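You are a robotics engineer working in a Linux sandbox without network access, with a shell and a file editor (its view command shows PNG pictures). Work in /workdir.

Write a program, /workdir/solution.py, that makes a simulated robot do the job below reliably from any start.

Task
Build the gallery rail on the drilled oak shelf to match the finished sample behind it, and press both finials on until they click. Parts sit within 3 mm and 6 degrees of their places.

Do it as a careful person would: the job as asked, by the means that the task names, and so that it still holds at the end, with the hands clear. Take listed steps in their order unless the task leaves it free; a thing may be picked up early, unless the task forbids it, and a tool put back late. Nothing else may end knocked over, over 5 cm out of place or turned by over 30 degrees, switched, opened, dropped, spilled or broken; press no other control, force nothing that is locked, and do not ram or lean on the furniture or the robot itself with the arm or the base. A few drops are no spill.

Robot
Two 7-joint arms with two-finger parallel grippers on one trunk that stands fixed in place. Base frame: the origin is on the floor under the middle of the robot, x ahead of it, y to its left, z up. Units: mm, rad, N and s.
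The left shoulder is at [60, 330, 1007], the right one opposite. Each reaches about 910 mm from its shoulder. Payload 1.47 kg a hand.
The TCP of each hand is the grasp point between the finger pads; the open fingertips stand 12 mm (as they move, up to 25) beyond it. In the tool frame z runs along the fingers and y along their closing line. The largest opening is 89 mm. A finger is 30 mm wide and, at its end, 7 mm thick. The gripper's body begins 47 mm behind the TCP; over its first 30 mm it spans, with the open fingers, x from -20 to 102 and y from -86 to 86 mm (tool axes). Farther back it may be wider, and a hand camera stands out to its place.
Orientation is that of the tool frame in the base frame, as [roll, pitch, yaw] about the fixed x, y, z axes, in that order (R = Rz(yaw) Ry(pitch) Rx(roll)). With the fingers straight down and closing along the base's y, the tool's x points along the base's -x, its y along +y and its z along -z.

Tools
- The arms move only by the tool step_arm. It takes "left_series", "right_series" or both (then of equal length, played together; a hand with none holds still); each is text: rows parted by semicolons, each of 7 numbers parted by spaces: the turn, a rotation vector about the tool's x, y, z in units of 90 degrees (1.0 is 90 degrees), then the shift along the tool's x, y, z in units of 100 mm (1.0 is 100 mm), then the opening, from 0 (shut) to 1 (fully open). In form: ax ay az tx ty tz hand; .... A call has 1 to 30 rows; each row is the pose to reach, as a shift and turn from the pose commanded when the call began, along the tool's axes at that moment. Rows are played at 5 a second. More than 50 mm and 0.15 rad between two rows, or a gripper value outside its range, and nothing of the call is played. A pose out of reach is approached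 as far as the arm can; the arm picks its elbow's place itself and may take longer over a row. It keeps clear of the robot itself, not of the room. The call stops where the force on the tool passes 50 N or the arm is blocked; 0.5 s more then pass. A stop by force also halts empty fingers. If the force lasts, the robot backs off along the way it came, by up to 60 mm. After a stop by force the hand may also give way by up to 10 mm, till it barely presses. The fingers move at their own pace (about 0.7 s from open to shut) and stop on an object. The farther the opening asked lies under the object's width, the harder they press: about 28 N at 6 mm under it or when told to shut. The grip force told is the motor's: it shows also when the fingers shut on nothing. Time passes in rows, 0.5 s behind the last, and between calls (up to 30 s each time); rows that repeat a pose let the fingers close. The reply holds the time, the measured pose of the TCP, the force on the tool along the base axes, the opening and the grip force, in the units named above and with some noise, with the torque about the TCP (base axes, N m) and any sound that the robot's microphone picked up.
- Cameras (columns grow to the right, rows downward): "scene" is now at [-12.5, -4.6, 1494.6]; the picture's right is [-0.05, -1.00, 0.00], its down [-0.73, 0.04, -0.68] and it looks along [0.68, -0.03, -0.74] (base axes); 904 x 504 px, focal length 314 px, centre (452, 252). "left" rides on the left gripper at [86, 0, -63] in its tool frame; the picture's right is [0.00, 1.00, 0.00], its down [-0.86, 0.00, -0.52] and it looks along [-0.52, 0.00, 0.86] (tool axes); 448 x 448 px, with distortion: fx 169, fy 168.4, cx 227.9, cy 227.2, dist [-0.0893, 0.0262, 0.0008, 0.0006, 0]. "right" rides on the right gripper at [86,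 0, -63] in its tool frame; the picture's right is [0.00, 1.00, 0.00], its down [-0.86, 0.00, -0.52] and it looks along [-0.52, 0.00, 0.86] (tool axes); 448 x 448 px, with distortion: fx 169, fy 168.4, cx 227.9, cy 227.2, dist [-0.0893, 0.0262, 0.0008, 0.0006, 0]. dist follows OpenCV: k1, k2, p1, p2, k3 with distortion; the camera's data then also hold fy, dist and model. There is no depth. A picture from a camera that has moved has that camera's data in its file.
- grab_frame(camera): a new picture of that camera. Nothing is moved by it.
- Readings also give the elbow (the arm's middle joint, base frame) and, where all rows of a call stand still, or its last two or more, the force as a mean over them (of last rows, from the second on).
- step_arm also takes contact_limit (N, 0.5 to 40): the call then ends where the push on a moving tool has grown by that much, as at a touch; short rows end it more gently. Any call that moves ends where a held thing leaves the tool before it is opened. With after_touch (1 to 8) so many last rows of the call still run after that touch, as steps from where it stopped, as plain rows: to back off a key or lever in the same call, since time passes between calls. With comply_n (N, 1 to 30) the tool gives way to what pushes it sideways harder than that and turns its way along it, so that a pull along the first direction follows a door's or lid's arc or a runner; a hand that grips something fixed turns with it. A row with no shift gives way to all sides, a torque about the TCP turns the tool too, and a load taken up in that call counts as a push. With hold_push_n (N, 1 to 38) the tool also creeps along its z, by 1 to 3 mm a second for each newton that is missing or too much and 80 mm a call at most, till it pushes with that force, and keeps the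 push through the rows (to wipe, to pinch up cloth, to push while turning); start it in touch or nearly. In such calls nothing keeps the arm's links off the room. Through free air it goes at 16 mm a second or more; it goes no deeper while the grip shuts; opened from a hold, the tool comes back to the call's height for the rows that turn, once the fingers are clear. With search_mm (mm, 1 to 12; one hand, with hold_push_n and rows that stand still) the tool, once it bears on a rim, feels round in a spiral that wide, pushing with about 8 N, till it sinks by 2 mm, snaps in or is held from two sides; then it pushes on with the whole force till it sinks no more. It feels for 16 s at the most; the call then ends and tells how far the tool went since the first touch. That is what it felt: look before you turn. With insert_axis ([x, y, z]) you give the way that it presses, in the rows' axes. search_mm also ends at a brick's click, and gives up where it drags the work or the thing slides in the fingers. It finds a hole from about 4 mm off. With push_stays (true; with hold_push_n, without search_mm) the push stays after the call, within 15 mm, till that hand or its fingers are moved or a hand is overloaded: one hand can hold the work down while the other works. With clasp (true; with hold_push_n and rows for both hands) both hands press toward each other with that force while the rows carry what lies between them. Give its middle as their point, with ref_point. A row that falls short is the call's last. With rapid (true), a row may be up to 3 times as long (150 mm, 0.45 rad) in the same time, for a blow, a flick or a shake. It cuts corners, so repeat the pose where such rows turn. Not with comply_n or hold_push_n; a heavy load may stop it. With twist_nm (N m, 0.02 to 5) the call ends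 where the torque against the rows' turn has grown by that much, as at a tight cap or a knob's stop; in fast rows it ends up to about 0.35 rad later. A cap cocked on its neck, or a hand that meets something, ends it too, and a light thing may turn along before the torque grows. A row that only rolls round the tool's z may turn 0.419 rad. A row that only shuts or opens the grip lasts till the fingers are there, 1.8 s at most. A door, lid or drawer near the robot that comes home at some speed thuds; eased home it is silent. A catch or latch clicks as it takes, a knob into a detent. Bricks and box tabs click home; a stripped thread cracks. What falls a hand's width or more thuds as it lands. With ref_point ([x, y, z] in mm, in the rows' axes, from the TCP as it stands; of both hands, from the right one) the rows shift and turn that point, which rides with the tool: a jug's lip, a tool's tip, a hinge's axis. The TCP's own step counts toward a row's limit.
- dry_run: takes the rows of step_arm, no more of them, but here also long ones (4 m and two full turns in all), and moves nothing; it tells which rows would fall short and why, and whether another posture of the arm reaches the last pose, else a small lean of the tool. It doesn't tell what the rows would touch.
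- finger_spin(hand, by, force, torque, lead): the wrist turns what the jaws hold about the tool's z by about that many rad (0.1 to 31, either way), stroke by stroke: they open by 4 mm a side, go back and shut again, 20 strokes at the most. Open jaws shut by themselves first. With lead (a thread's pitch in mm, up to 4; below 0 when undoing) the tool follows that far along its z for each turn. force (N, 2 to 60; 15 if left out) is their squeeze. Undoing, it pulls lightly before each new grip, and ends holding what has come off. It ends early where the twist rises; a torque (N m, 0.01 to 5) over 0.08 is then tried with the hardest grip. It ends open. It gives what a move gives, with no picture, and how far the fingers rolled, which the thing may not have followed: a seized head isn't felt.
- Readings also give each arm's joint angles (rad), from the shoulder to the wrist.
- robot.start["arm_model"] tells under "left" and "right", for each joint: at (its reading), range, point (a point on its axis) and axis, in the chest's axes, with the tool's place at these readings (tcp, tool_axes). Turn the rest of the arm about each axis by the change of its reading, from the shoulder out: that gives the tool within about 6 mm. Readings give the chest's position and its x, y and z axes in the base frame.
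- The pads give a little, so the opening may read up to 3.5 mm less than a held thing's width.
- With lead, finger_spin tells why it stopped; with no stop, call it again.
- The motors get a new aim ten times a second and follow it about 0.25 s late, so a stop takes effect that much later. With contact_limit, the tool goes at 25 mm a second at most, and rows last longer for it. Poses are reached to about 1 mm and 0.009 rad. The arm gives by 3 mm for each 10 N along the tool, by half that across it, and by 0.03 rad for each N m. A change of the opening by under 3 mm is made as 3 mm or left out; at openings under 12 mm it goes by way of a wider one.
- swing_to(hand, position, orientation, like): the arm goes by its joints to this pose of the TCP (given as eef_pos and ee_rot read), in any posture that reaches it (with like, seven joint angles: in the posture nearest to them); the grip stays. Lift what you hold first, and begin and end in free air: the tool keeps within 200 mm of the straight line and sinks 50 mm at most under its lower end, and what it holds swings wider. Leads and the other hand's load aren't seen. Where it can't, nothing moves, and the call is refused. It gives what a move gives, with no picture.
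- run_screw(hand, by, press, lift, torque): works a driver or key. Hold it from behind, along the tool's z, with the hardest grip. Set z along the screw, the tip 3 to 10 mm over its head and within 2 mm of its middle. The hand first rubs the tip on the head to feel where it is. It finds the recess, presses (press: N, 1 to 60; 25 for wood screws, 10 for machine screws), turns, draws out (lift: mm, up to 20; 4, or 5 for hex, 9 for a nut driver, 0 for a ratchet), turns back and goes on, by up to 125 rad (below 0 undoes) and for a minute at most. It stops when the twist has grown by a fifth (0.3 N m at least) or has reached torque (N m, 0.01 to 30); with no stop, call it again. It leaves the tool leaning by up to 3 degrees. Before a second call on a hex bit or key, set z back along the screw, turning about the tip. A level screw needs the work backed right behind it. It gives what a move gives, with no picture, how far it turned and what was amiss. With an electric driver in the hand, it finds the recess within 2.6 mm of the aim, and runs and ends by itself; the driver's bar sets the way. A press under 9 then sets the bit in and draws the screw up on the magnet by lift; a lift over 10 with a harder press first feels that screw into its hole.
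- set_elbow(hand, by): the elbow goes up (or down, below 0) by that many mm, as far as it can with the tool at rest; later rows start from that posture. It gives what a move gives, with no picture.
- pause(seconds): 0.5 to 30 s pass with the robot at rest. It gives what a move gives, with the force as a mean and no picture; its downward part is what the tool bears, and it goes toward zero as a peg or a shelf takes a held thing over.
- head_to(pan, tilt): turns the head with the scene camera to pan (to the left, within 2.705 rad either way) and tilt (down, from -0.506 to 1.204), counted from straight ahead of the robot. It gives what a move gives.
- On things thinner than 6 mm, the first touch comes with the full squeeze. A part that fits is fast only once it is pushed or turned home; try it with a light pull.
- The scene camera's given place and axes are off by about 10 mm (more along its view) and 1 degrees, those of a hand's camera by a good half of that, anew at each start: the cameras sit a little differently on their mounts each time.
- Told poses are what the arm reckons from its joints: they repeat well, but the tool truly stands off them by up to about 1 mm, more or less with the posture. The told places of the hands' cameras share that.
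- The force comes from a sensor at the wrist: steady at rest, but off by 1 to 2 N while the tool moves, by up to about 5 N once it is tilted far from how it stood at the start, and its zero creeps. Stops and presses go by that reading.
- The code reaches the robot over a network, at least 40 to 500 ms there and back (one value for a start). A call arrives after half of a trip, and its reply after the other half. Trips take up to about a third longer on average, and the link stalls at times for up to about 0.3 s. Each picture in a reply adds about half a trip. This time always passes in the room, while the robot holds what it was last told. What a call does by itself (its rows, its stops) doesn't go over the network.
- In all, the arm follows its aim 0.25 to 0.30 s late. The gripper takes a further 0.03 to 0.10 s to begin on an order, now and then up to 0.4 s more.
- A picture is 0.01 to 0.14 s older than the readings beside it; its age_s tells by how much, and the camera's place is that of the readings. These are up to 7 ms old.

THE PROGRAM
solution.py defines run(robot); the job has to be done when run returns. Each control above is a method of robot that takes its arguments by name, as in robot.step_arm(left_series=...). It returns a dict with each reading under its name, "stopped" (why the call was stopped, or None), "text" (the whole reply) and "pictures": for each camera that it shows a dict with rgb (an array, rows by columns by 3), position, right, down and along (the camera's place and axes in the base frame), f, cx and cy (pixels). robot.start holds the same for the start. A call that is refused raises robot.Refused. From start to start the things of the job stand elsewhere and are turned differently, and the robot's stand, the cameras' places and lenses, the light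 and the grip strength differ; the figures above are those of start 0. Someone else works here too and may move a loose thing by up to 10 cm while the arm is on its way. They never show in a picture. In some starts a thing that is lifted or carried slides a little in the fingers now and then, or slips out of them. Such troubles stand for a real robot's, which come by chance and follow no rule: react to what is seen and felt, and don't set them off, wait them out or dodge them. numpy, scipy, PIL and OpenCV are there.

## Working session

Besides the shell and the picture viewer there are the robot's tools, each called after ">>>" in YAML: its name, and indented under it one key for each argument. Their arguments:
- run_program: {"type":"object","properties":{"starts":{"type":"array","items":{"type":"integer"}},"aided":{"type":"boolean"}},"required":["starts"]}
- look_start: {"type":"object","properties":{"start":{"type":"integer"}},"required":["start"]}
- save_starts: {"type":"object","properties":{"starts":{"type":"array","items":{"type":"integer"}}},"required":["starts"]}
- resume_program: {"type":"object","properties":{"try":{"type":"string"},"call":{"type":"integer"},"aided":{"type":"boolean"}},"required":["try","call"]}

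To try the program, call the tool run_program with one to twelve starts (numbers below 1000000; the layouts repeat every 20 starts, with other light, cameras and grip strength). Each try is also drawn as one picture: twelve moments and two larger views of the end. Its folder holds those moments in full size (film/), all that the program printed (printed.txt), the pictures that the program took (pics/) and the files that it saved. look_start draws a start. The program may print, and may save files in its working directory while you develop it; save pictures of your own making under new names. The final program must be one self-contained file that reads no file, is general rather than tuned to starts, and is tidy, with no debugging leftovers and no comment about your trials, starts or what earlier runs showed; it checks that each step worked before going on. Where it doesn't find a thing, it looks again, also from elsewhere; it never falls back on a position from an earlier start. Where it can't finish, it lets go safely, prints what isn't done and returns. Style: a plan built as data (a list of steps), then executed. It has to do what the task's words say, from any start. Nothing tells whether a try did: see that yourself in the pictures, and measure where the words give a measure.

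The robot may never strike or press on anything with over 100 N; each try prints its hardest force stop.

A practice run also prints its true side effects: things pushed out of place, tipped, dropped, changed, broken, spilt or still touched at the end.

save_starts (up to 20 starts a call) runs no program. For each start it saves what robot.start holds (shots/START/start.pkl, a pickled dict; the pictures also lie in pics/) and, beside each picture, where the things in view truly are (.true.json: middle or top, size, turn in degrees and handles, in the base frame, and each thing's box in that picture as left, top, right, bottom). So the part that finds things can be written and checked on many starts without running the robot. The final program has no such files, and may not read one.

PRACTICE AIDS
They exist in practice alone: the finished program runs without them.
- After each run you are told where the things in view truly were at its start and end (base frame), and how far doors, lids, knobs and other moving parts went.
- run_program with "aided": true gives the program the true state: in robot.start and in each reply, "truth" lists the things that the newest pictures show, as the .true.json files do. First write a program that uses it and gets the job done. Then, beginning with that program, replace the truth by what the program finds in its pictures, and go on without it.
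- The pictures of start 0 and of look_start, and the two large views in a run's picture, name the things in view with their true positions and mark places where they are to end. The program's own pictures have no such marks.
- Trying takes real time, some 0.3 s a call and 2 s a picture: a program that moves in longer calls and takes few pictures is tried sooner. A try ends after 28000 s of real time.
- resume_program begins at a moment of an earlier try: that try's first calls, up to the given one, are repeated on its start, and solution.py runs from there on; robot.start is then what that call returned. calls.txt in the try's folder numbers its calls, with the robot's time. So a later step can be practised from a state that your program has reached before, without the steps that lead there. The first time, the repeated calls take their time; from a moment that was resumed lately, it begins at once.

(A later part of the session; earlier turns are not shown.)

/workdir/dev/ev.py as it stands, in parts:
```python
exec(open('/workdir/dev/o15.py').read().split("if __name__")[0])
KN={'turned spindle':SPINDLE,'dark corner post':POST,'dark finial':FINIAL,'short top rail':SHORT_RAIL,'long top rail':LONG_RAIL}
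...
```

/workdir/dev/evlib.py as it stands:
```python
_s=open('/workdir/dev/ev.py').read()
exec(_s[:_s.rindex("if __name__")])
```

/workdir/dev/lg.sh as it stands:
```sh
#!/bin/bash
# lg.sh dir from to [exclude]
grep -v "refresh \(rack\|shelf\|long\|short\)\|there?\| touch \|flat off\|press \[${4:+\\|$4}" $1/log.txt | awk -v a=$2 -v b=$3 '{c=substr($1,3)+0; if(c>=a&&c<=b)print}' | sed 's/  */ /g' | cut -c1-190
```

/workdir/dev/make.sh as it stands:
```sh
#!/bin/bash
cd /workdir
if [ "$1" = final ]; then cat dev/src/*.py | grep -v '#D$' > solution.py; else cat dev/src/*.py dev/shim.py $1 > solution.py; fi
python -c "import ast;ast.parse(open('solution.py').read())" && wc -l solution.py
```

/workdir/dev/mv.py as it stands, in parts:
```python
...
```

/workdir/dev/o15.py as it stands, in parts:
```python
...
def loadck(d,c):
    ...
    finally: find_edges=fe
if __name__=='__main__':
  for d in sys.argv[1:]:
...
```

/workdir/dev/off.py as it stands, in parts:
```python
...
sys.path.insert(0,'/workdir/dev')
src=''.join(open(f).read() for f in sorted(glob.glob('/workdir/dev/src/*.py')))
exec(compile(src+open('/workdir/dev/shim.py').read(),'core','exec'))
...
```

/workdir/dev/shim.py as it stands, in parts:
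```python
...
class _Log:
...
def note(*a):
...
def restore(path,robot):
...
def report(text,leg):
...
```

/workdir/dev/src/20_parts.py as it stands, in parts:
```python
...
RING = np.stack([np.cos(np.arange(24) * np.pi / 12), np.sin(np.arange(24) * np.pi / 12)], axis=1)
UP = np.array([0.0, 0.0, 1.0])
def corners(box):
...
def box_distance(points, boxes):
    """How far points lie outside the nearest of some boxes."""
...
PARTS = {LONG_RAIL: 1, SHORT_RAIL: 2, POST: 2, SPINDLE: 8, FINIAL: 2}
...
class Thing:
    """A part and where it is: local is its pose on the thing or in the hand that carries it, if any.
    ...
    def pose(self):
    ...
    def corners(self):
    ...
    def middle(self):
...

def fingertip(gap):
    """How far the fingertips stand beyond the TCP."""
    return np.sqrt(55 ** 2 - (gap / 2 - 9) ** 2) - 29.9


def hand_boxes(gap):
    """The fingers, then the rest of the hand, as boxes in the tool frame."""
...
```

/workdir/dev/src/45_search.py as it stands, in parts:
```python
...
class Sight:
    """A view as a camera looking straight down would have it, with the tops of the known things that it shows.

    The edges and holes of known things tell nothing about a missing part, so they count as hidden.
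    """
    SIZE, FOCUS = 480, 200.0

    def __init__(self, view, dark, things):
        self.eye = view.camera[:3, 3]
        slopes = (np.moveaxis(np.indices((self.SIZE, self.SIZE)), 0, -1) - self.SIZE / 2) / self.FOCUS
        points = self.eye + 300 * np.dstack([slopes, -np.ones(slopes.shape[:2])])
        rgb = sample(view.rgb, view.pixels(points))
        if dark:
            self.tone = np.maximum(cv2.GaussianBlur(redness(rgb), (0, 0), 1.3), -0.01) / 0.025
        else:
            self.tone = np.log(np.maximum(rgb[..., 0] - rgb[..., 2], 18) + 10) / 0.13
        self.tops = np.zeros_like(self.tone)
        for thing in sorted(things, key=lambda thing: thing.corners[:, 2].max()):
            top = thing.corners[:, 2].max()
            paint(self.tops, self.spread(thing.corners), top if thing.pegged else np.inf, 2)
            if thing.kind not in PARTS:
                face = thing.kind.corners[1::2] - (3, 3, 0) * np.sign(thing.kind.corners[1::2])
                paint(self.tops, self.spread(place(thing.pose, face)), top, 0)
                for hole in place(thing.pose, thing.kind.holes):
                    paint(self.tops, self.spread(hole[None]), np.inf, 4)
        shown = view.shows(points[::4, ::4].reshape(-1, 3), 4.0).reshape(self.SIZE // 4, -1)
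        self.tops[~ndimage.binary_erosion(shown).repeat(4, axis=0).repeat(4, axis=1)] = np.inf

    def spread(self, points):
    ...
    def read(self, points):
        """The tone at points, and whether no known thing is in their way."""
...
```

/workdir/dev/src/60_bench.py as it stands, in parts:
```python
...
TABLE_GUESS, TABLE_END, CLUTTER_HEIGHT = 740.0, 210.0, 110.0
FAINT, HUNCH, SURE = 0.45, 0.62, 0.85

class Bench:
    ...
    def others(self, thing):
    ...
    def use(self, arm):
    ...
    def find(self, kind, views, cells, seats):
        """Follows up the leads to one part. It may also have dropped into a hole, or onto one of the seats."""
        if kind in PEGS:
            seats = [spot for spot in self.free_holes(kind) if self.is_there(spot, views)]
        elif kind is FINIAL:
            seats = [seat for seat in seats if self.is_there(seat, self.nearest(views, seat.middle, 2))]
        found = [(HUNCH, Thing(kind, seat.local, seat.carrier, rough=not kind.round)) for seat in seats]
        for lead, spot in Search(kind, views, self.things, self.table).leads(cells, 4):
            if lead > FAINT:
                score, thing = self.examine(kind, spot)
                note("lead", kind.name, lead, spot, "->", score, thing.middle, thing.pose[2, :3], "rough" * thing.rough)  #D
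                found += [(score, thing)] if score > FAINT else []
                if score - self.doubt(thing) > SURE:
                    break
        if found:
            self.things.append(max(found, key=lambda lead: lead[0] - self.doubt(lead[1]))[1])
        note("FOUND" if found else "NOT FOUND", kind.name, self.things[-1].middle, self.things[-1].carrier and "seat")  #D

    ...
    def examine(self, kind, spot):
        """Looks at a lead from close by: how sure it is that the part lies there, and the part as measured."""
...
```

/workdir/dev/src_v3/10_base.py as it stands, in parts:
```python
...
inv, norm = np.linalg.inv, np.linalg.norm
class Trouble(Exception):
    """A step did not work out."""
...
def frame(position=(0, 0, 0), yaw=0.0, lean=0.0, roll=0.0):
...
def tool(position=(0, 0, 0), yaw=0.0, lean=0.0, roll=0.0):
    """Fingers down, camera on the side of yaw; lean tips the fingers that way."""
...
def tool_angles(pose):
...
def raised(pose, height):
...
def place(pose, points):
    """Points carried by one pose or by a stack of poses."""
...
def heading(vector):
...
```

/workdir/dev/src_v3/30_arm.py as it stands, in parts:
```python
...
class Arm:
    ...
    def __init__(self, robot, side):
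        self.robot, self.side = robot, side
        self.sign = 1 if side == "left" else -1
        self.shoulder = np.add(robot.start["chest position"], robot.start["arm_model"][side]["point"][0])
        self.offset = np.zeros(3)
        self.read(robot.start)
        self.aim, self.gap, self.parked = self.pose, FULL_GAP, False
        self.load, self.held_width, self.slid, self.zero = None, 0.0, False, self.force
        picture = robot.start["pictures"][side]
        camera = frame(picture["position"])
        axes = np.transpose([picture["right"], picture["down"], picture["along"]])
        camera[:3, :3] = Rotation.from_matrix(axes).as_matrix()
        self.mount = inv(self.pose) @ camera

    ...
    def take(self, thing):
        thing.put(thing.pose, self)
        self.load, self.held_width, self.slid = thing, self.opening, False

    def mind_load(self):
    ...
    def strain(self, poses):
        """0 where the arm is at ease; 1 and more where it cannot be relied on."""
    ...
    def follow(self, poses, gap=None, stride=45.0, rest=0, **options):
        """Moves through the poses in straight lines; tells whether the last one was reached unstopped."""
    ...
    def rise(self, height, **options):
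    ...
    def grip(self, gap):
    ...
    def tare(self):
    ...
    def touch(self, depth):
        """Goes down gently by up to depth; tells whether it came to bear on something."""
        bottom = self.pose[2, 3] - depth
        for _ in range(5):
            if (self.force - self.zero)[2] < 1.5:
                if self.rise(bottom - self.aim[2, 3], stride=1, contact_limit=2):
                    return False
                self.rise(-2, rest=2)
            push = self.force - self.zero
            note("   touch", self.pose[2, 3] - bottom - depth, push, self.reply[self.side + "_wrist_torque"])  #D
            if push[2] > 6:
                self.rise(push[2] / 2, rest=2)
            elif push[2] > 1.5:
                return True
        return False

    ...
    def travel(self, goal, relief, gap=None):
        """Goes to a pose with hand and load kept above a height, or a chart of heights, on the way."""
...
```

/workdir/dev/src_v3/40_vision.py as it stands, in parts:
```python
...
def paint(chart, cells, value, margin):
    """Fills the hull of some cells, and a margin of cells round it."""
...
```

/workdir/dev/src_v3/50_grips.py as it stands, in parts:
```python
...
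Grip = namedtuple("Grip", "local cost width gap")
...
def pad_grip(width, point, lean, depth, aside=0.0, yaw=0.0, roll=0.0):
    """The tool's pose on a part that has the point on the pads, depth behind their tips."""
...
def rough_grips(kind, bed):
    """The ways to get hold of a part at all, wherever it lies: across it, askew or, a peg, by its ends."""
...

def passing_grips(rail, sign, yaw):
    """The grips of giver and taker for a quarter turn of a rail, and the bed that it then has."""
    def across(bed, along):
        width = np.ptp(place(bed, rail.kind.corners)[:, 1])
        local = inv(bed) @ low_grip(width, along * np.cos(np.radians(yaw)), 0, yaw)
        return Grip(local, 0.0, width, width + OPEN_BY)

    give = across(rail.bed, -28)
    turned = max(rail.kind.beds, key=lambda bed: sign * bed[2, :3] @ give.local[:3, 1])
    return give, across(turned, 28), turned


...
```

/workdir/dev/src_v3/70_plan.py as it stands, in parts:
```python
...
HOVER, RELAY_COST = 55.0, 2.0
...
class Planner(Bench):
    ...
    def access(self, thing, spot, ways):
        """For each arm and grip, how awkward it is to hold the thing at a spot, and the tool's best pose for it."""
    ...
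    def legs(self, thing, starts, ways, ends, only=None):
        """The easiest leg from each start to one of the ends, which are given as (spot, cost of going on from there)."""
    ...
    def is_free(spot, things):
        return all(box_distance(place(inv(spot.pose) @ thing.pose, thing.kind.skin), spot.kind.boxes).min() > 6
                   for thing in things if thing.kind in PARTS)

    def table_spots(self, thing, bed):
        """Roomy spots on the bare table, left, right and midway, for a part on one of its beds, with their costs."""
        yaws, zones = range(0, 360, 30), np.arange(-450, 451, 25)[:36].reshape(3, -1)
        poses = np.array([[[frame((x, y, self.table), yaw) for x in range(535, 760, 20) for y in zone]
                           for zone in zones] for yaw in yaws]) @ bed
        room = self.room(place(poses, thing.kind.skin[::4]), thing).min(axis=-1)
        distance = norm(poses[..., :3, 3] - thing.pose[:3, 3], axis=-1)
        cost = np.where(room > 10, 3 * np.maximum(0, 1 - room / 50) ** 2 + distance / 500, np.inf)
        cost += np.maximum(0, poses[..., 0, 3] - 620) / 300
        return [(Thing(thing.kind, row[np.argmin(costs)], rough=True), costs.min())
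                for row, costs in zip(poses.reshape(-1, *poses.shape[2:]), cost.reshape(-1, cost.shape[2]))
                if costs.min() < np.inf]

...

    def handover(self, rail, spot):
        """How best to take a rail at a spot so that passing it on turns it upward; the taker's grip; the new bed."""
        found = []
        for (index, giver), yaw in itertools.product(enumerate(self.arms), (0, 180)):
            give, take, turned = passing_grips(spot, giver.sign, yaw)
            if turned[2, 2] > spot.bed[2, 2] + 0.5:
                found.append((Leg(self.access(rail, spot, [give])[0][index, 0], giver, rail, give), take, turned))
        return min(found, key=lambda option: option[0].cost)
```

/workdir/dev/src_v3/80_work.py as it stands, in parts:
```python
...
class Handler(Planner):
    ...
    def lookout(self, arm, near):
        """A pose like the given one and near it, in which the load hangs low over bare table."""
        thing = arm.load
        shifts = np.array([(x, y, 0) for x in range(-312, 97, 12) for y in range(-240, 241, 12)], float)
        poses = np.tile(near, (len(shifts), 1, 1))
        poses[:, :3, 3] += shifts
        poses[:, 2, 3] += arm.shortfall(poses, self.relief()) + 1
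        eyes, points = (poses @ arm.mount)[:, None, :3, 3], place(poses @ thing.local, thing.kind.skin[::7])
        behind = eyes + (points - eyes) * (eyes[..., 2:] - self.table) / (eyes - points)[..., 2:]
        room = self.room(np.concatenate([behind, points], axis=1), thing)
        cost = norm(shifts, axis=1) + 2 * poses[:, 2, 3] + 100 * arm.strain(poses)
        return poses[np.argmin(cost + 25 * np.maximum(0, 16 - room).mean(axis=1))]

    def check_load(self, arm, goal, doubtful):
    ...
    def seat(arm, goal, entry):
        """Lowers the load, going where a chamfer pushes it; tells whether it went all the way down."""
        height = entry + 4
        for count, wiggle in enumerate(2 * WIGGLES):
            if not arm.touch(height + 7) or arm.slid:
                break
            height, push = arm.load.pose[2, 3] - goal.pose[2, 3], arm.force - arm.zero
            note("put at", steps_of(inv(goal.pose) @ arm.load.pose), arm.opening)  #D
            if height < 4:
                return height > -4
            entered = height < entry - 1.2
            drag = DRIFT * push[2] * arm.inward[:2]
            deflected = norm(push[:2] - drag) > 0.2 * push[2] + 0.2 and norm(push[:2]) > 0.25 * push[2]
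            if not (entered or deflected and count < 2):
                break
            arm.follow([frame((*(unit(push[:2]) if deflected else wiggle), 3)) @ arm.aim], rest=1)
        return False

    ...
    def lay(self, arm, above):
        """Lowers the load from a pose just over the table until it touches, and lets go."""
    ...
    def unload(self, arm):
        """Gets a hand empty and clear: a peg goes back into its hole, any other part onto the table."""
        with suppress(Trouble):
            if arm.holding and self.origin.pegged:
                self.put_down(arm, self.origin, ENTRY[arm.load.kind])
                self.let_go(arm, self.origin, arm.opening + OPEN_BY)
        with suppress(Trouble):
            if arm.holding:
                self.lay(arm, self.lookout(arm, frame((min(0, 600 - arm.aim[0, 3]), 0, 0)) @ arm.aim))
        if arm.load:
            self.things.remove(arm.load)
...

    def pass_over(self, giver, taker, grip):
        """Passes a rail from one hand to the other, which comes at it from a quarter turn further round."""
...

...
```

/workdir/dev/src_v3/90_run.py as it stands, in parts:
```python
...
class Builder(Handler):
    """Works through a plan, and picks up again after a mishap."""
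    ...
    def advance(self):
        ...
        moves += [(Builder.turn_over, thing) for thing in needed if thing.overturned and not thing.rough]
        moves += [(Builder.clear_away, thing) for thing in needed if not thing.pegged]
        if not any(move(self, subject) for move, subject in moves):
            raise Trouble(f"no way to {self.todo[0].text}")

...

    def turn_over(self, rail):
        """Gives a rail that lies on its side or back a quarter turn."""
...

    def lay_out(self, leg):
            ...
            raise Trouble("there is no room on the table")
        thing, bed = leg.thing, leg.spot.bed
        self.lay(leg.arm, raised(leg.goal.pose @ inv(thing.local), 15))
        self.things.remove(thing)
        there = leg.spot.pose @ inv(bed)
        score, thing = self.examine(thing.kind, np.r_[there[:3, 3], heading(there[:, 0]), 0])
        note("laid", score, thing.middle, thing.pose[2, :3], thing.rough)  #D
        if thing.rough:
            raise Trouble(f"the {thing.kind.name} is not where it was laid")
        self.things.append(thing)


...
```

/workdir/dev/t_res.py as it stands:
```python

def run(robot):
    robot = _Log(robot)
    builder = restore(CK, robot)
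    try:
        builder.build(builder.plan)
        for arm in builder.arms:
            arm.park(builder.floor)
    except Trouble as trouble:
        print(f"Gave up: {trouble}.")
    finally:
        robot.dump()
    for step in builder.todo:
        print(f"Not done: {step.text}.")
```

View /workdir/dev/v.png

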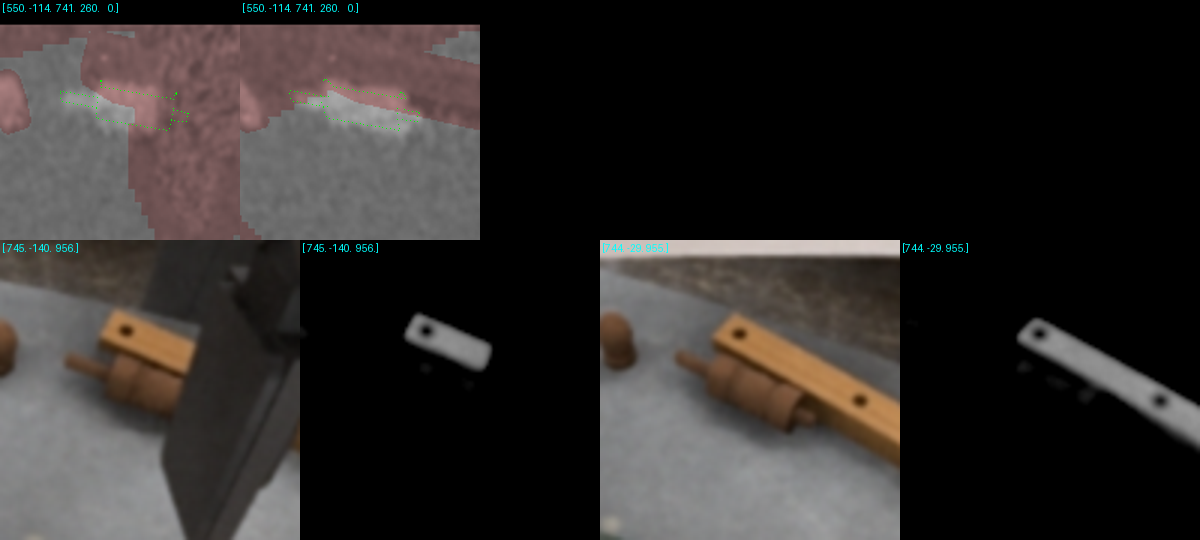

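```bash
cd /workdir; python - <<'EOF'
def sub(f,a,b):
    s=open('dev/src/'+f).read(); assert s.count(a)==1,(f,a,s.count(a)); open('dev/src/'+f,'w').write(s.replace(a,b))
sub('45_search.py',"""            top = thing.corners[:, 2].max()
            paint(self.tops, self.spread(thing.corners), top if thing.pegged else np.inf, 2)
            if thing.kind not in PARTS:
""","""            top, shape = thing.corners[:, 2].max(), self.spread(thing.corners)
            if dark and not thing.kind.dark:
                paint(self.tops, shape, top - 8, 0)
                continue
            paint(self.tops, shape, top if thing.pegged else np.inf, 2)
            if thing.kind not in PARTS:
""")
sub('45_search.py',"The edges and holes of known things tell nothing about a missing part, so they count as hidden.","The edges and holes of known things of like colour could pass for a missing part, so they count as hidden.")
EOF
dev/lg.sh runs/024_start74 60 260 'extra\|lead\|   fit' | head -60; cd dev;  python o18.py '02[34]*' post > /tmp/a.txt & python o18.py '02[34]*' finial > /tmp/b.txt; wait; cat /tmp/a.txt /tmp/b.txt | cut -c6-120
```

```text
[c60 v27 t122] FOUND finial [ 580.01 -338.85 751.81] None
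[c60 v27 t122] ===== stand a post 2.50 left [675.89 407.44 787.53] [59.87 5. -0. ] grip [-1.09 -1.89 49. ] 36.00 -> [676.03 169.46 790.8 ] [-9.73 5. -0.01]
[c70 v28 t146] gripped 19.20 [0.3 0.2 0.5] [-0.66 -0.2 0.07 -0.09 0.1 -0.05]
[c73 v29 t151] in hand [-0.38 -0.23 -0.23 -0.13 -0.78 -0.02] 0.74 at [628.05 193.78 793.04]
[c81 v30 t163] put [0. 0.] from [-0.23 0.06 13.4 0.05 0.04 0.2 ]
[c83 v30 t167] put at [0.1 0.06 8.9 0.11 0.14 0.21] 19.20
[c85 v30 t168] put [2. 0.] from [ 0.92 2. 14.3 0.11 0.14 0.21]
[c87 v30 t172] put at [1.28 2.4 9.7 0.11 0.14 0.21] 19.20
[c91 v30 t176] put [-1. 1.73] from [-1.81 -0.2 14.1 0.11 0.14 0.21]
[c102 v30 t190] put [-1. -1.73] from [ 1.25 -1.43 14.3 0.11 0.14 0.21]
[c104 v30 t193] put at [ 1.73 -1.29 10. 0.11 0.14 0.21] 19.20
[c107 v31 t196] in hand [ 0.21 0. 0.12 0. -0.17 -0. ] 0.79 at [628.05 193.78 792.9 ]
[c107 v31 t196] in hand, slack [-0.01 -0.02 0.33 0.04 -0.1 -0.01] 0.80
[c116 v32 t210] put [0. 0.] from [-0.06 0.16 13.81 0. 0.07 -0.25]
[c118 v32 t214] put at [-0.16 0.2 9.5 -0.1 0.13 -0.25] 19.20
[c121 v32 t217] put [1. 1.73] from [-1.25 1.55 14.51 0. 0.07 -0.25]
[c123 v32 t220] put at [-0.89 1.65 9.81 0.06 0.17 -0.24] 19.20
[c127 v32 t224] put [-2. 0.] from [-0.43 -2.03 13.61 0.06 0.17 -0.24]
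[c138 v32 t238] put [ 1. -1.73] from [ 1.91 0.29 15.11 0. 0.07 -0.19]
[c140 v32 t242] put at [ 2.04 0.35 9.91 0. 0.07 -0.19] 19.20
[c143 v33 t245] in hand [ 0.23 -0.02 -0.12 0.12 0.19 0.01] 0.79 at [627.68 194.08 792.21]
[c143 v33 t245] in hand, slack [ 3.56 -0.04 -2.58 0.08 -2.27 -0.01] 0.80
[c154 v34 t261] put [3.6 0. ] from [ 1.21 3.27 14.6 -0.15 -0.24 -0.04]
[c156 v34 t265] put at [ 1.41 3.51 10.2 -0.15 -0.24 -0.04] 19.20
[c159 v34 t269] put at [ 1.12 2.45 10. -0.15 -0.24 -0.04] 19.20
[c162 v34 t271] put [2.55 2.55] from [-1.09 3.38 14.2 -0.15 -0.24 -0.04]
[c164 v34 t275] put at [-1.37 3.49 10.1 -0.15 -0.24 -0.04] 19.20
[c171 v34 t282] put [0. 3.6] from [-3.5 1.5 14.1 -0.15 -0.24 -0.04]
[c173 v34 t285] put at [-3. 1.42 10.1 -0.15 -0.24 -0.04] 19.20
[c176 v34 t288] put [-2.55 2.55] from [-2.98 -1.68 13.4 -0.15 -0.24 -0.04]
[c178 v34 t292] put at [-2.59 -1.5 10.2 -0.15 -0.24 -0.04] 19.20
[c181 v35 t295] in hand [ 0.14 0.02 0.03 0.05 -0.14 0. ] 0.79 at [625.63 193.45 792.3 ]
[c181 v35 t295] in hand, slack [-0.32 0.02 0.39 0.05 0.18 -0. ] 0.78
[c191 v36 t310] put [-3.6 0. ] from [-1.08 -3.34 14. 0.09 0.34 0.06]
[c193 v36 t313] put at [-0.76 -3.03 10. 0.09 0.34 0.06] 19.20
[c195 v36 t315] put [-2.55 -2.55] from [ 1.35 -3.39 14.1 0.09 0.34 0.06]
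[c197 v36 t318] put at [ 1.43 -2.88 10.1 0.09 0.34 0.06] 19.20
[c199 v36 t320] put [-0. -3.6] from [ 3.31 -1.03 14.11 0.19 0.29 0.06]
[c201 v36 t323] put at [ 3.32 -1.24 10.3 0.09 0.34 0.06] 19.20
[c203 v36 t325] put [ 2.55 -2.55] from [ 3.06 1.51 13.9 0.04 0.25 0.05]
[c205 v36 t328] put at [ 3.05 1.74 10.2 0.09 0.34 0.06] 19.20
[c206 v36 t329] TROUBLE the post would not go onto its place
[c208 v37 t334] in hand [0.14 0.09 0.1 0.09 0.14 0.01] 0.52 at [627.61 407.25 793.62]
[c208 v37 t334] in hand, slack [ 2.24 0.21 11.76 -0.01 -18.56 -0. ] 0.54
[c217 v38 t348] put [0. 0.] from [-0. -0.04 14.7 0.19 -0.1 0.04]
[c219 v38 t354] put at [-0.1 -0.04 0.1 0.19 -0.1 0.04] 19.20
[c245 v47 t394] refresh finial [ 0.09 -0.01 -0.4 0. 0. 8.66] 0.98
[c245 v47 t394] refresh finial [ 0.08 0.02 -0.1 0. 0. -2.52] 0.95
[c245 v47 t394] ===== stand a post 2.49 left [675.87 407.34 787.53] [59.97 5. -0. ] grip [-1.09 -1.89 49. ] 36.00 -> [674.22 170.08 790.8 ] [-19.47 5. -0.01]
[c254 v48 t417] gripped 19.20 [ 0.4 0.2 -0.1] [-0.59 -0.23 0.07 0.37 -0.07 0.1 ]
[c255 v48 t418] DEV DROP after row 8
[c256 v48 t422] TROUBLE the post slipped out of the fingers
48 96 post [632.0, 170.0, 780.0] 0 | 0.28* 0.27(701,-195) 0.25(526,-332) 0.25(775,-196) 10s
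55 102 post [563.0, 449.0, 750.0] 90 | 0.63* 0.26(858,-9) 0.25(584,-252) 0.24(720,-87) 11s
63 47 post [837.0, -246.0, 750.0] 90 | 0.60* 0.26(803,-227) 0.22(725,444) 0.20(743,448) 11s
65 45 post [549.0, -111.0, 750.0] 90 | 0.45* 0.23(686,228) 0.23(743,387) 0.21(727,-212) 11s
70 37 post [707.0, 178.0, 771.0] 90 | 0.85* 0.69(705,190) 0.33(561,-262) 0.29(731,268) 11s
71 73 post [672.0, 365.0, 768.0] 90 | 0.91* 0.75(682,370) 0.44(661,355) 0.25(550,-262) 11s
71 90 post [608.0, 275.0, 750.0] 90 | 0.67* 0.31(509,31) 0.23(549,118) 0.23(682,-9) 10s
74 57 post [589.0, 319.0, 750.0] 90 | 0.76* 0.29(598,-255) 0.24(805,158) 0.22(865,-77) 8s
94 41 post [905.0, -240.0, 750.0] 90 | 0.63* 0.25(702,229) 0.24(878,-139) 0.24(859,-40) 10s
41 108 finial [644.0, -184.0, 749.0] 88 | 0.60* 0.41(675,-98) 0.35(693,-100) 0.35(677,284) 8s
41 148 finial [646.0, 345.0, 749.0] 89 | 0.82* 0.34(676,272) 0.33(678,123) 0.31(742,-95) 5s
41 161 finial [647.0, 349.0, 749.0] 89 | 0.85* 0.40(674,-101) 0.36(744,268) 0.34(673,50) 7s
41 174 finial [649.0, 351.0, 749.0] 89 | 0.75* 0.39(674,-97) 0.35(693,-100) 0.32(740,-98) 6s
47 176 finial [525.0, -276.0, 752.0] 0 | 0.58* 0.36(660,-251) 0.36(632,-215) 0.33(678,138) 9s
50 94 finial [858.0, 324.0, 752.0] 0 | 0.72* 0.41(667,-120) 0.41(789,-126) 0.41(891,196) 6s
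50 107 finial [896.0, 311.0, 749.0] 89 | 0.71* 0.34(713,242) 0.34(839,126) 0.34(817,16) 9s
50 122 finial [845.0, 326.0, 752.0] 0 | 0.70* 0.40(775,-127) 0.36(663,-123) 0.36(886,138) 9s
50 140 finial [857.0, 325.0, 752.0] 0 | 0.72* 0.42(765,-135) 0.39(811,-99) 0.37(816,14) 8s
54 131 finial [879.0, -220.0, 752.0] 0 | 0.92* 0.34(797,193) 0.33(834,159) 0.33(818,173) 6s
63 156 finial [522.0, -270.0, 749.0] 88 | 0.69* 0.33(790,74) 0.32(789,88) 0.32(812,-168) 8s
70 129 finial [807.0, -225.0, 749.0] 88 | 0.68* 0.34(854,-2) 0.33(836,-155) 0.32(844,-100) 5s
74 150 finial [614.0, -315.0, 749.0] 88 | 0.67* 0.31(797,195) 0.31(796,181) 0.30(849,-89) 8s
```

```bash
cd /workdir; awk '{c=substr($1,3)+0; if(c>=73&&c<=145)print}' runs/024_start74/log.txt | grep -v "in hand" | sed 's/  */ /g' | cut -c1-150; python dev/tr.py runs/024_start74 shelf 27 48; python dev/mv.py runs/024_start74 77 92 | cut -c1-200
```

```text
[c75 v30 t154] refresh shelf [-0.55 0.08 0.06 0.07 -0.01 -0.01] 0.98
[c79 v30 t161] touch -10.30 [-0.5 0. 3.8] [0.06, 0.17, 0.01]
[c79 v30 t161] flat off by -0.26
[c81 v30 t163] put [0. 0.] from [-0.23 0.06 13.4 0.05 0.04 0.2 ]
[c83 v30 t167] touch -4.50 [-1.5 0.1 3.4] [0.04, 0.13, 0.0]
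[c83 v30 t167] put at [0.1 0.06 8.9 0.11 0.14 0.21] 19.20
[c85 v30 t168] put [2. 0.] from [ 0.92 2. 14.3 0.11 0.14 0.21]
[c87 v30 t172] touch -4.60 [-1.2 0.6 3.6] [-0.03, 0.05, -0.01]
[c87 v30 t172] put at [1.28 2.4 9.7 0.11 0.14 0.21] 19.20
[c91 v30 t176] put [-1. 1.73] from [-1.81 -0.2 14.1 0.11 0.14 0.21]
[c93 v30 t179] touch -7.40 [ 0.6 -2.5 0.8] [-0.17, 0.03, -0.01]
[c95 v30 t182] touch -10.40 [ 0.1 -2.4 1.5] [-0.19, 0.0, -0.01]
[c95 v30 t182] touch -10.40 [ 0.1 -2.4 1.5] [-0.19, 0.0, -0.01]
[c95 v30 t182] touch -10.40 [ 0.1 -2.4 1.5] [-0.19, 0.0, -0.01]
[c95 v30 t182] touch -10.40 [ 0.1 -2.4 1.5] [-0.19, 0.0, -0.01]
[c102 v30 t190] put [-1. -1.73] from [ 1.25 -1.43 14.3 0.11 0.14 0.21]
[c104 v30 t193] touch -4.30 [-1. 0.4 3.8] [0.0, 0.13, -0.01]
[c104 v30 t193] put at [ 1.73 -1.29 10. 0.11 0.14 0.21] 19.20
[c109 v32 t200] refresh shelf [-0.04 0.66 -0.06 -0.01 -0.02 -0.07] 0.98
[c113 v32 t208] touch -10.00 [-1.4 0.9 3.6] [-0.04, 0.07, 0.0]
[c113 v32 t208] flat off by -0.10
[c116 v32 t210] put [0. 0.] from [-0.06 0.16 13.81 0. 0.07 -0.25]
[c118 v32 t214] touch -4.30 [-1.6 0.7 3.5] [0.0, 0.11, 0.0]
[c118 v32 t214] put at [-0.16 0.2 9.5 -0.1 0.13 -0.25] 19.20
[c121 v32 t217] put [1. 1.73] from [-1.25 1.55 14.51 0. 0.07 -0.25]
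[c123 v32 t220] touch -4.70 [-1.2 0.9 3.3] [-0.05, 0.07, -0.01]
[c123 v32 t220] put at [-0.89 1.65 9.81 0.06 0.17 -0.24] 19.20
[c127 v32 t224] put [-2. 0.] from [-0.43 -2.03 13.61 0.06 0.17 -0.24]
[c129 v32 t228] touch -7.70 [3.1 0.4 1.1] [-0.05, -0.05, 0.0]
[c131 v32 t231] touch -9.60 [2.9 0.2 0.8] [-0.04, -0.07, -0.01]
[c133 v32 t233] touch -12.10 [ 2.9 -0.1 1.5] [-0.01, -0.07, 0.01]
[c133 v32 t233] touch -12.10 [ 2.9 -0.1 1.5] [-0.01, -0.07, 0.01]
[c133 v32 t233] touch -12.10 [ 2.9 -0.1 1.5] [-0.01, -0.07, 0.01]
[c138 v32 t238] put [ 1. -1.73] from [ 1.91 0.29 15.11 0. 0.07 -0.19]
[c140 v32 t242] touch -5.20 [-1.3 0.4 3.4] [0.03, 0.08, 0.0]
[c140 v32 t242] put at [ 2.04 0.35 9.91 0. 0.07 -0.19] 19.20
[c145 v34 t249] refresh shelf [-1.73 -0.1 -0.01 0.02 0.01 0.26] 0.97
v27 c64 shelf [767.0, 3.0, 751.0] t0 y100.0
v30 c107 shelf [767.0, 4.0, 751.0] t0 y100.0
v32 c143 shelf [766.0, 4.0, 751.0] t0 y101.0
77 step_arm left rows 3 {} t 156.8 pos [676.6, 163.4, 829.5] F [0.3, 0.1, -0.4] T [-0.02, 0.05, 0.0] op 19.2 stop None
78 step_arm left rows 24 {'contact_limit': 2} t 160.1 pos [677.1, 162.9, 819.2] F [0.7, -0.1, 0.8] T [0.02, 0.1, 0.0] op 19.2 stop stopped in row 13 (left hand): the force on the tool changed by as mu
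79 step_arm left rows 3 {} t 161.4 pos [677.2, 162.9, 819.2] F [-0.4, 0.2, 3.6] T [0.06, 0.17, 0.01] op 19.2 stop None
80 step_arm left rows 1 {} t 162.3 pos [676.8, 163.1, 823.2] F [-0.1, 0.3, -0.3] T [-0.04, -0.03, -0.01] op 19.2 stop None
81 step_arm left rows 1 {} t 163.2 pos [672.8, 170.1, 822.6] F [0.4, 0.3, 0.0] T [-0.03, 0.06, -0.01] op 19.2 stop None
82 step_arm left rows 22 {'contact_limit': 2} t 165.3 pos [672.8, 169.7, 818.0] F [0.0, -0.2, 0.1] T [0.02, 0.06, 0.0] op 19.2 stop stopped in row 7 (left hand): the force on the tool changed by as mu
83 step_arm left rows 3 {} t 166.6 pos [672.9, 169.7, 818.1] F [-1.4, 0.3, 3.2] T [0.04, 0.13, 0.0] op 19.2 stop None
84 step_arm left rows 1 {} t 167.4 pos [672.8, 169.8, 823.3] F [0.2, -0.1, -0.6] T [0.02, 0.03, -0.01] op 19.2 stop None
85 step_arm left rows 1 {} t 168.4 pos [675.0, 169.6, 823.5] F [0.0, 0.0, -0.1] T [0.0, 0.0, 0.0] op 19.2 stop None
86 step_arm left rows 21 {'contact_limit': 2} t 170.6 pos [675.4, 169.5, 818.9] F [0.0, 0.3, 0.6] T [-0.05, -0.02, -0.01] op 19.2 stop stopped in row 8 (left hand): the force on the tool changed by as
87 step_arm left rows 3 {} t 171.9 pos [675.5, 169.4, 818.9] F [-1.1, 0.8, 3.4] T [-0.03, 0.05, -0.01] op 19.2 stop None
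88 step_arm left rows 1 {} t 172.8 pos [674.5, 169.6, 822.7] F [0.2, -0.1, -0.4] T [0.02, 0.03, -0.01] op 19.2 stop None
89 step_arm left rows 1 {} t 173.7 pos [672.4, 171.7, 823.3] F [0.2, -0.1, -0.2] T [0.02, 0.03, -0.01] op 19.2 stop None
90 step_arm left rows 2 {} t 174.8 pos [672.1, 171.9, 823.7] F [0.2, 0.2, -0.2] T [-0.01, 0.03, 0.0] op 19.2 stop None
91 step_arm left rows 2 {} t 175.8 pos [672.0, 171.4, 823.3] F [0.3, 0.4, 0.0] T [-0.05, 0.06, 0.0] op 19.2 stop None
92 step_arm left rows 21 {'contact_limit': 2} t 178.2 pos [671.5, 170.2, 818.0] F [0.5, -0.6, 0.6] T [-0.04, 0.04, 0.0] op 19.2 stop stopped in row 8 (left hand): the force on the tool changed by as m
```

```bash
cd /workdir; cat > dev/ed.py <<'EOF'
def sub(f,a,b):
    import glob
    f,=glob.glob('/workdir/dev/src/%s*'%f)
    s=open(f).read(); assert s.count(a)==1,(f,a,s.count(a)); open(f,'w').write(s.replace(a,b))
EOF
python - <<'EOF'
exec(open('dev/ed.py').read())
sub('30',"            elif push[2] > 1.5:","            elif push[2] >= 1.5:")
sub('30',"""        self.load, self.held_width, self.slid = thing, self.opening, False
""","""        self.load, self.held_width, self.slid, self.taken_at = thing, self.opening, False, self.pose
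""")
sub('30',"""        self.load, self.held_width, self.slid, self.zero = None, 0.0, False, self.force
""","""        self.load, self.held_width, self.slid, self.taken_at = None, 0.0, False, None
        self.zero = self.force
""")
sub('80',"entered = height < entry - 1.2","entered = height < entry - 0.9")
sub('80',"""                self.lay(arm, self.lookout(arm, frame((min(0, 600 - arm.aim[0, 3]), 0, 0)) @ arm.aim))
""","""                pose = arm.taken_at @ frame(lean=25 * self.origin.pegged)
                pose[:3, 3] = np.minimum(arm.aim[:3, 3], (600, np.inf, self.table))
                self.lay(arm, self.lookout(arm, pose))
""")
sub('80','''"""Gets a hand empty and clear: a peg goes back into its hole, any other part onto the table."""''',
 '''"""Gets a hand empty and clear: a peg goes back into its hole, else it is laid on the table like any part."""''')
sub('80',"""        cost = norm(shifts, axis=1) + 2 * poses[:, 2, 3] + 100 * arm.strain(poses)
""","""        cost = norm(shifts, axis=1) + 2 * poses[:, 2, 3] + 100 * arm.strain(poses)
        cost += 3 * np.maximum(0, poses[:, 0, 3] - 760)
""")
sub('80',"""    def pass_over(self""","""    def drag(self, arm, start, shift):
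        \"\"\"Sets the shut fingertips on a part and draws it along.\"\"\"
        self.use(arm)
        arm.travel(raised(start, HOVER), self.floor, 0)
        arm.follow([raised(start, 8)], stride=20, rest=2)
        if not arm.rise(-14, stride=1, contact_limit=2):
            arm.follow([frame(shift) @ arm.aim], stride=3, hold_push_n=4)
        arm.rise(HOVER)

    def pass_over(self""")
sub('20',"""def fingertip(gap):""","""def distance(thing, other):
    \"\"\"About how far the surface of a thing lies outside another.\"\"\"
    return box_distance(place(inv(other.pose) @ thing.pose, thing.kind.skin), other.kind.boxes).min()


def fingertip(gap):""")
sub('70',"""        return all(box_distance(place(inv(spot.pose) @ thing.pose, thing.kind.skin), spot.kind.boxes).min() > 6
                   for thing in things if thing.kind in PARTS)
""","""        return all(distance(thing, spot) > 6 for thing in things if thing.kind in PARTS)
""")
sub('70',"""        distance = norm(poses[..., :3, 3] - thing.pose[:3, 3], axis=-1)
        cost = np.where(room > 10, 3 * np.maximum(0, 1 - room / 50) ** 2 + distance / 500, np.inf)
""","""        way = norm(poses[..., :3, 3] - thing.pose[:3, 3], axis=-1)
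        cost = np.where(room > 10, 3 * np.maximum(0, 1 - room / 50) ** 2 + way / 500, np.inf)
""")
sub('70',"""    def handover(self""","""    def drag_leg(self, thing):
        \"\"\"The easiest way to draw a part out of a tight place, to where the fingers get round it.\"\"\"
        grips, ends = rough_grips(thing.kind, thing.bed), []
        least = {other: min(distance(thing, other), 0) - 1 for other in self.others(thing)}
        for way in RING[::2]:
            track = [Thing(thing.kind, frame((*(step * way), 0)) @ thing.pose, rough=True) for step in (0, 10, 20, 30)]
            if track[-1].middle[0] > 530 and all(distance(spot, other) > least[other]
                                                 for spot in track for other in least):
                cost = self.access(thing, track[-1], grips)[0] + [grip.cost for grip in grips]
                ends.append((track[-1], np.sort(cost, axis=None)[:4].clip(max=8).mean()))
        return self.legs(thing, track[:1], top_grips(thing), [end for end in ends if end[1] < 8])[0]

    def handover(self""")
sub('50',"""def passing_grips(""","""def top_grips(thing):
    \"\"\"The ways to set the shut fingertips on a part's top.\"\"\"
    top = inv(thing.pose) @ frame(thing.middle + UP * place(thing.bed, thing.kind.corners)[:, 2].max() / 2)
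    return [Grip(top @ pad_grip(0, 0, lean, 0, -15 * np.sign(lean), yaw), (lean / 30) ** 2, 0, 0)
            for yaw in range(0, 360, 20) for lean in (0, 15, 30)]


def passing_grips(""")
sub('90',"""        moves += [(Builder.clear_away, thing) for thing in needed if not thing.pegged]
""","""        moves += [(move, thing) for move in (Builder.clear_away, Builder.draw_out) for thing in needed
                  if not thing.pegged]
""")
sub('90',"""    def turn_over(self, rail):""","""    def draw_out(self, thing):
        \"\"\"Draws a part away from whatever keeps the fingers off it.\"\"\"
        leg = self.drag_leg(thing)
        if leg.cost < np.inf:
            report("draw out", leg)  #D
            self.drag(leg.arm, thing.pose @ leg.grip.local, leg.spot.middle - thing.middle)
            self.find_again(thing, leg.spot)
        return leg.cost < np.inf

    def turn_over(self, rail):""")
sub('90',"""        thing, bed = leg.thing, leg.spot.bed
        self.lay(leg.arm, raised(leg.goal.pose @ inv(thing.local), 15))
        self.things.remove(thing)
        there = leg.spot.pose @ inv(bed)
        score, thing = self.examine(thing.kind, np.r_[there[:3, 3], heading(there[:, 0]), 0])
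        note("laid", score, thing.middle, thing.pose[2, :3], thing.rough)  #D
        if thing.rough:
            raise Trouble(f"the {thing.kind.name} is not where it was laid")
        self.things.append(thing)
""","""        self.lay(leg.arm, raised(leg.goal.pose @ inv(leg.thing.local), 15))
        self.find_again(leg.thing, leg.spot)

    def find_again(self, thing, spot):
        \"\"\"Measures a part that was left at about a spot.\"\"\"
        self.things.remove(thing)
        there = spot.pose @ inv(spot.bed)
        score, thing = self.examine(thing.kind, np.r_[there[:3, 3], heading(there[:, 0]), 0])
        note("laid", score, thing.middle, thing.pose[2, :3], thing.rough)  #D
        if thing.rough:
            raise Trouble(f"the {thing.kind.name} did not stay where it was left")
        self.things.append(thing)
""")
sub('60',"            if lead > FAINT:","            if lead > TRACE:")
sub('60',"FAINT, HUNCH, SURE = 0.45, 0.62, 0.85","TRACE, FAINT, HUNCH, SURE = 0.38, 0.45, 0.62, 0.85")
EOF
ls runs/024_start61/ck* | tail -12; cd dev; cat > o23.py <<'EOF'
exec(open('/workdir/dev/o15.py').read().split("if __name__")[0])
b=loadck(sys.argv[1],int(sys.argv[2]))
for t in b.unplaced:
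    if t.kind.name==sys.argv[3]:
        t0=time.time(); leg=b.drag_leg(t); print(leg.cost,time.time()-t0); report('drag',leg)
a=b.arms[0]
print(tool_angles(tool(0,10,12)@frame(lean=25)))
EOF
python o23.py ../runs/024_start61 460 'long rail'
```

```text
runs/024_start61/ck0375.pkl
runs/024_start61/ck0393.pkl
runs/024_start61/ck0413.pkl
runs/024_start61/ck0456.pkl
runs/024_start61/ck0480.pkl
runs/024_start61/ck0504.pkl
runs/024_start61/ck0528.pkl
runs/024_start61/ck0552.pkl
runs/024_start61/ck0576.pkl
runs/024_start61/ck0600.pkl
runs/024_start61/ck0624.pkl
runs/024_start61/ck0648.pkl
0.5229233011891206 2.0866775512695312
===== drag 0.52 left [645.3   92.03 747.75] [-80.  -0.   0.] grip [ 0.02 -0.   38.36] 0 -> [615.3   92.03 747.75] [-80.  -0.   0.]
[ 10. -13.   0.]
```

```bash
cd /workdir; dev/make.sh dev/t_res.py; echo "CK='/workdir/runs/024_start61/ck0456.pkl'" >> solution.py; sed -n 455,458p runs/024_start61/calls.txt | cut -c1-120; ls runs/024_start61 | head -3
```

```text
1915 solution.py
455 858.9 s step_arm
456 859.1 s grab_frame
457 866.0 s step_arm
458 867.2 s step_arm
calls.txt
ck0064.pkl
ck0109.pkl
```

>>> resume_program:
  try: "024_start61"
  call: 456
  aided: true

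```text
start 61: the program ran to its end; ended at 2158 s after 661 calls; force stops 0; side effects: none; picture: runs/025_start61/film.png
truly, at the start (base frame, mm): drilled oak shelf middle [745.0, 90.0, 751.0], turned -90.0 degrees; turned spindle middle [676.0, 471.0, 781.0], turned -90.0 degrees; turned spindle middle [676.0, 435.0, 781.0], turned -90.0 degrees; turned spindle middle [676.0, 399.0, 781.0], turned -90.0 degrees; turned spindle middle [676.0, 363.0, 781.0], turned -90.0 degrees; turned spindle middle [724.0, 471.0, 781.0], turned -90.0 degrees; turned spindle middle [724.0, 435.0, 781.0], turned -90.0 degrees; turned spindle middle [724.0, 399.0, 781.0], turned -90.0 degrees; turned spindle middle [724.0, 363.0, 781.0], turned -90.0 degrees; dark corner post middle [676.0, 507.0, 788.0], turned -90.0 degrees; short top rail middle [771.0, -196.0, 747.0], turned -86.0 degrees; dark corner post middle [724.0, 507.0, 788.0], turned -90.0 degrees; short top rail middle [750.0, -282.0, 747.0], turned -103.0 degrees; long top rail middle [581.0, 51.0, 747.0], turned -88.0 degrees; dark finial middle [566.0, -199.0, 752.0], turned -85.0 degrees; dark finial middle [608.0, -247.0, 749.0], turned -154.0 degrees
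truly, at the end (base frame, mm): drilled oak shelf middle [745.0, 90.0, 751.0], turned -90.0 degrees; turned spindle middle [805.0, 270.0, 784.0], turned -101.0 degrees; turned spindle middle [683.0, 198.0, 784.0], turned -148.0 degrees; turned spindle middle [683.0, 126.0, 784.0], turned -158.0 degrees; turned spindle middle [683.0, 54.0, 784.0], turned -160.0 degrees; turned spindle middle [745.0, 270.0, 784.0], turned -150.0 degrees; turned spindle middle [683.0, -18.0, 784.0], turned -169.0 degrees; dark corner post middle [683.0, -90.0, 791.0], turned -180.0 degrees; short top rail middle [745.0, -90.0, 814.0], turned -90.0 degrees; dark corner post middle [683.0, 270.0, 791.0], turned -114.0 degrees; short top rail middle [745.0, 270.0, 814.0], turned -90.0 degrees; long top rail middle [683.0, 90.0, 814.0], turned 90.0 degrees; dark finial middle [683.0, -90.0, 833.0], turned -71.0 degrees; dark finial middle [683.0, 270.0, 833.0], turned 147.0 degrees
Mishap: the long rail did not stay where it was left.
Mishap: the long rail did not stay where it was left.
Mishap: the long rail did not stay where it was left.
Mishap: the long rail did not stay where it was left.
Mishap: the long rail did not stay where it was left.
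Mishap: the long rail did not stay where it was left.
Mishap: the long rail did not stay where it was left.
Mishap: the long rail did not stay where it was left.
Mishap: the long rail did not stay where it was left.
```

```bash
cd /workdir; dev/lg.sh runs/025_start61 456 700 'extra' | head -40; python dev/mv.py runs/025_start61 457 468 | cut -c1-170
```

```text
[c456 v0 t859] ===== draw out 0.52 left [645.3 92.03 747.75] [-80. -0. 0.] grip [ 0.02 -0. 38.36] 0 -> [615.3 92.03 747.75] [-80. -0. 0.]
[c467 v3 t887] laid 0.11 [616.82 -77.47 756.34] [ 0.05 0. -1. ] True
[c467 v3 t887] TROUBLE the long rail did not stay where it was left
[c491 v12 t927] refresh finial [-0.3 0.36 -0.13 0. -0.01 0.39] 0.96
[c491 v12 t927] refresh finial [-0.48 0.37 -0.2 0.01 0. -2.82] 0.98
[c499 v15 t948] fit 0.98 [ 0. 0. 1. 740.74]
[c499 v15 t948] lead long rail 0.98 [643.97 91.78 738.46 89.75 0. ] -> 1.00 [645.34 91.94 747.74] [0. 0. 1.] 
[c499 v15 t948] FOUND long rail [645.34 91.94 747.74] None
[c499 v15 t948] ===== draw out 0.52 left [645.34 91.94 747.74] [-80. -0. 0.] grip [ 0.02 0. 38.36] 0 -> [615.34 91.94 747.74] [-80. -0. 0.]
[c510 v18 t977] fit 0.00 [ 0. 0. 1. 738.46]
[c510 v18 t977] laid 0.09 [605.47 258.6 748.46] [0. 1. 0.] True
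[c510 v18 t977] TROUBLE the long rail did not stay where it was left
[c534 v27 t1018] refresh finial [-0.36 -0.34 -0.26 0.01 -0.01 -1.66] 0.96
[c534 v27 t1018] refresh finial [ 0.06 -0.46 0.14 -0. 0. 0.74] 0.97
[c542 v30 t1038] fit 0.98 [ -0. 0. 1. 740.63]
[c542 v30 t1038] lead long rail 0.98 [644.35 91.35 738.46 89.94 0. ] -> 1.00 [645.47 91.9 747.63] [-0. 0. 1.] 
[c542 v30 t1038] FOUND long rail [645.47 91.9 747.63] None
[c542 v30 t1038] ===== draw out 0.53 left [645.47 91.9 747.63] [-80. -0. 0.] grip [-0.01 0. 38.36] 0 -> [615.47 91.9 747.63] [-80. -0. 0.]
[c553 v33 t1067] laid 0.12 [608.52 -63.01 755.01] [-0.05 0. -1. ] True
[c553 v33 t1067] TROUBLE the long rail did not stay where it was left
[c577 v42 t1109] refresh finial [ 0.68 0.27 0.35 0.01 -0.01 1.08] 0.92
[c577 v42 t1109] refresh finial [0.08 0.21 0.38 0. 0.01 6.55] 0.98
[c585 v45 t1130] fit 0.93 [ 0. 0. 1. 740.76]
[c585 v45 t1130] lead long rail 0.98 [641.77 91.93 738.46 89.93 0. ] -> 1.00 [642.55 91.95 747.76] [0. 0. 1.] 
[c585 v45 t1130] FOUND long rail [642.55 91.95 747.76] None
[c585 v45 t1130] ===== draw out 0.28 left [642.55 91.95 747.76] [0. 0. 0.] grip [ 0. 0.03 38.36] 0 -> [612.55 91.95 747.76] [0. 0. 0.]
[c596 v48 t1157] laid 0.11 [611.76 -60.8 751.97] [0.04 0. 1. ] True
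[c596 v48 t1157] TROUBLE the long rail did not stay where it was left
[c620 v57 t1197] refresh finial [-0.31 -0.33 -0.13 0. -0. 0.66] 0.97
[c620 v57 t1197] refresh finial [ 0.07 -0.14 -0.05 0. -0.01 1.3 ] 0.97
[c628 v60 t1217] fit 0.97 [ 0. -0. 1. 740.86]
[c628 v60 t1217] lead long rail 0.98 [644.21 91.72 738.46 89.82 0. ] -> 1.00 [645.36 91.74 747.86] [ 0. -0. 1.] 
[c628 v60 t1217] FOUND long rail [645.36 91.74 747.86] None
[c628 v60 t1217] ===== draw out 0.50 left [645.36 91.74 747.86] [-80. -0. 0.] grip [ 0.02 -0. 38.36] 0 -> [615.36 91.74 747.86] [-80. -0. 0.]
[c639 v63 t1245] laid 0.37 [632.3 -52.73 757.77] [ 0.03 0. -1. ] True
[c639 v63 t1245] TROUBLE the long rail did not stay where it was left
[c663 v72 t1286] refresh finial [-0.19 0.27 -0.19 0.01 -0.01 -1.4 ] 0.98
[c663 v72 t1286] refresh finial [ 0.05 0.21 0. -0.01 0. -0.15] 0.97
[c671 v75 t1305] fit 0.94 [ 0. 0. 1. 740.9]
[c671 v75 t1305] lead long rail 0.98 [641.14 92.05 738.46 90.01 0. ] -> 1.00 [642.66 91.87 747.9 ] [0. 0. 1.] 
457 step_arm left rows 14 {} t 868.8 pos [644.7, 91.9, 833.4] F [0.8, 0.8, -0.1] T [-0.12, 0.11, 0.0] op 0.0 stop None
458 step_arm left rows 5 {} t 870.6 pos [645.5, 92.5, 787.5] F [0.7, 0.7, 0.1] T [-0.1, 0.09, 0.01] op 0.0 stop None
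459 step_arm left rows 14 {'contact_limit': 2} t 873.6 pos [645.3, 92.4, 779.0] F [0.8, 0.6, 0.3] T [-0.1, 0.11, 0.01] op 0.0 stop stopped in row 11 (left hand): the forc
460 step_arm left rows 11 {'hold_push_n': 4} t 876.7 pos [615.8, 92.3, 774.3] F [0.6, 0.5, 0.1] T [-0.07, 0.08, 0.01] op 0.0 stop None
461 step_arm left rows 2 {} t 877.9 pos [615.5, 92.5, 828.8] F [0.7, 0.8, 0.0] T [-0.11, 0.1, 0.01] op 0.0 stop None
462 step_arm left rows 15 {} t 881.7 pos [584.0, 151.5, 864.0] F [0.9, 0.6, 0.1] T [-0.07, 0.12, -0.03] op 88.8 stop None
464 step_arm left rows 7 {} t 884.3 pos [519.5, 117.4, 866.2] F [0.8, 0.7, -0.2] T [-0.09, 0.1, -0.04] op 88.8 stop None
466 step_arm left rows 7 {} t 887.0 pos [587.4, 78.6, 867.3] F [0.9, 0.8, 0.0] T [-0.1, 0.11, -0.04] op 88.8 stop None
468 step_arm left rows 4 {} t 889.4 pos [587.3, 78.6, 867.3] F [0.8, 0.8, 0.0] T [-0.1, 0.1, -0.04] op 88.8 stop None
```

```bash
cd /workdir; cat > dev/t_drag.py <<'EOF'

def run(robot):
    robot = _Log(robot)
    b = restore('/workdir/runs/024_start61/ck0456.pkl', robot)
    arm=b.arms[0]
    def rail():
        T=robot.grab_frame(camera='left')['truth']; T=T['things'] if isinstance(T,dict) else T
        return [t for t in T if 'long' in t['name']][0]
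    for yaw,lean,roll,gap,N in ((0,0,0,0,4),(0,0,0,0,10),(0,20,0,0,6),(-90,0,25,30,6),(-90,0,-25,30,6),(0,0,25,30,6)):
        arm.travel(tool((640,92,860),yaw,0,0),b.floor,gap)
        t=rail(); c=np.array(t['centre'],float); 
        P=tool((0,0,0),yaw,lean,roll)
        pts=place(P,np.vstack([corners(x) for x in hand_boxes(gap)[[0,4]]])); low=pts[pts[:,2]<pts[:,2].min()+.5].mean(axis=0)
        P[:3,3]=c+(0,0,7)-low
        arm.travel(raised(P,40),790,gap); arm.follow([raised(P,8)],rest=2); arm.tare()
        arm.rise(-14,stride=1,contact_limit=2)
        arm.follow([arm.aim],rest=3,hold_push_n=N); out=[arm.force-arm.zero]
        for i in range(3):
            arm.follow([frame((-2.5,0,0))@arm.aim],rest=2); out.append(arm.force-arm.zero)
        arm.rise(60); arm.aim=arm.pose
        print(yaw,lean,roll,gap,N,*out,c,rail()['centre'])
EOF
dev/make.sh dev/t_drag.py
```

```text
1922 solution.py
```

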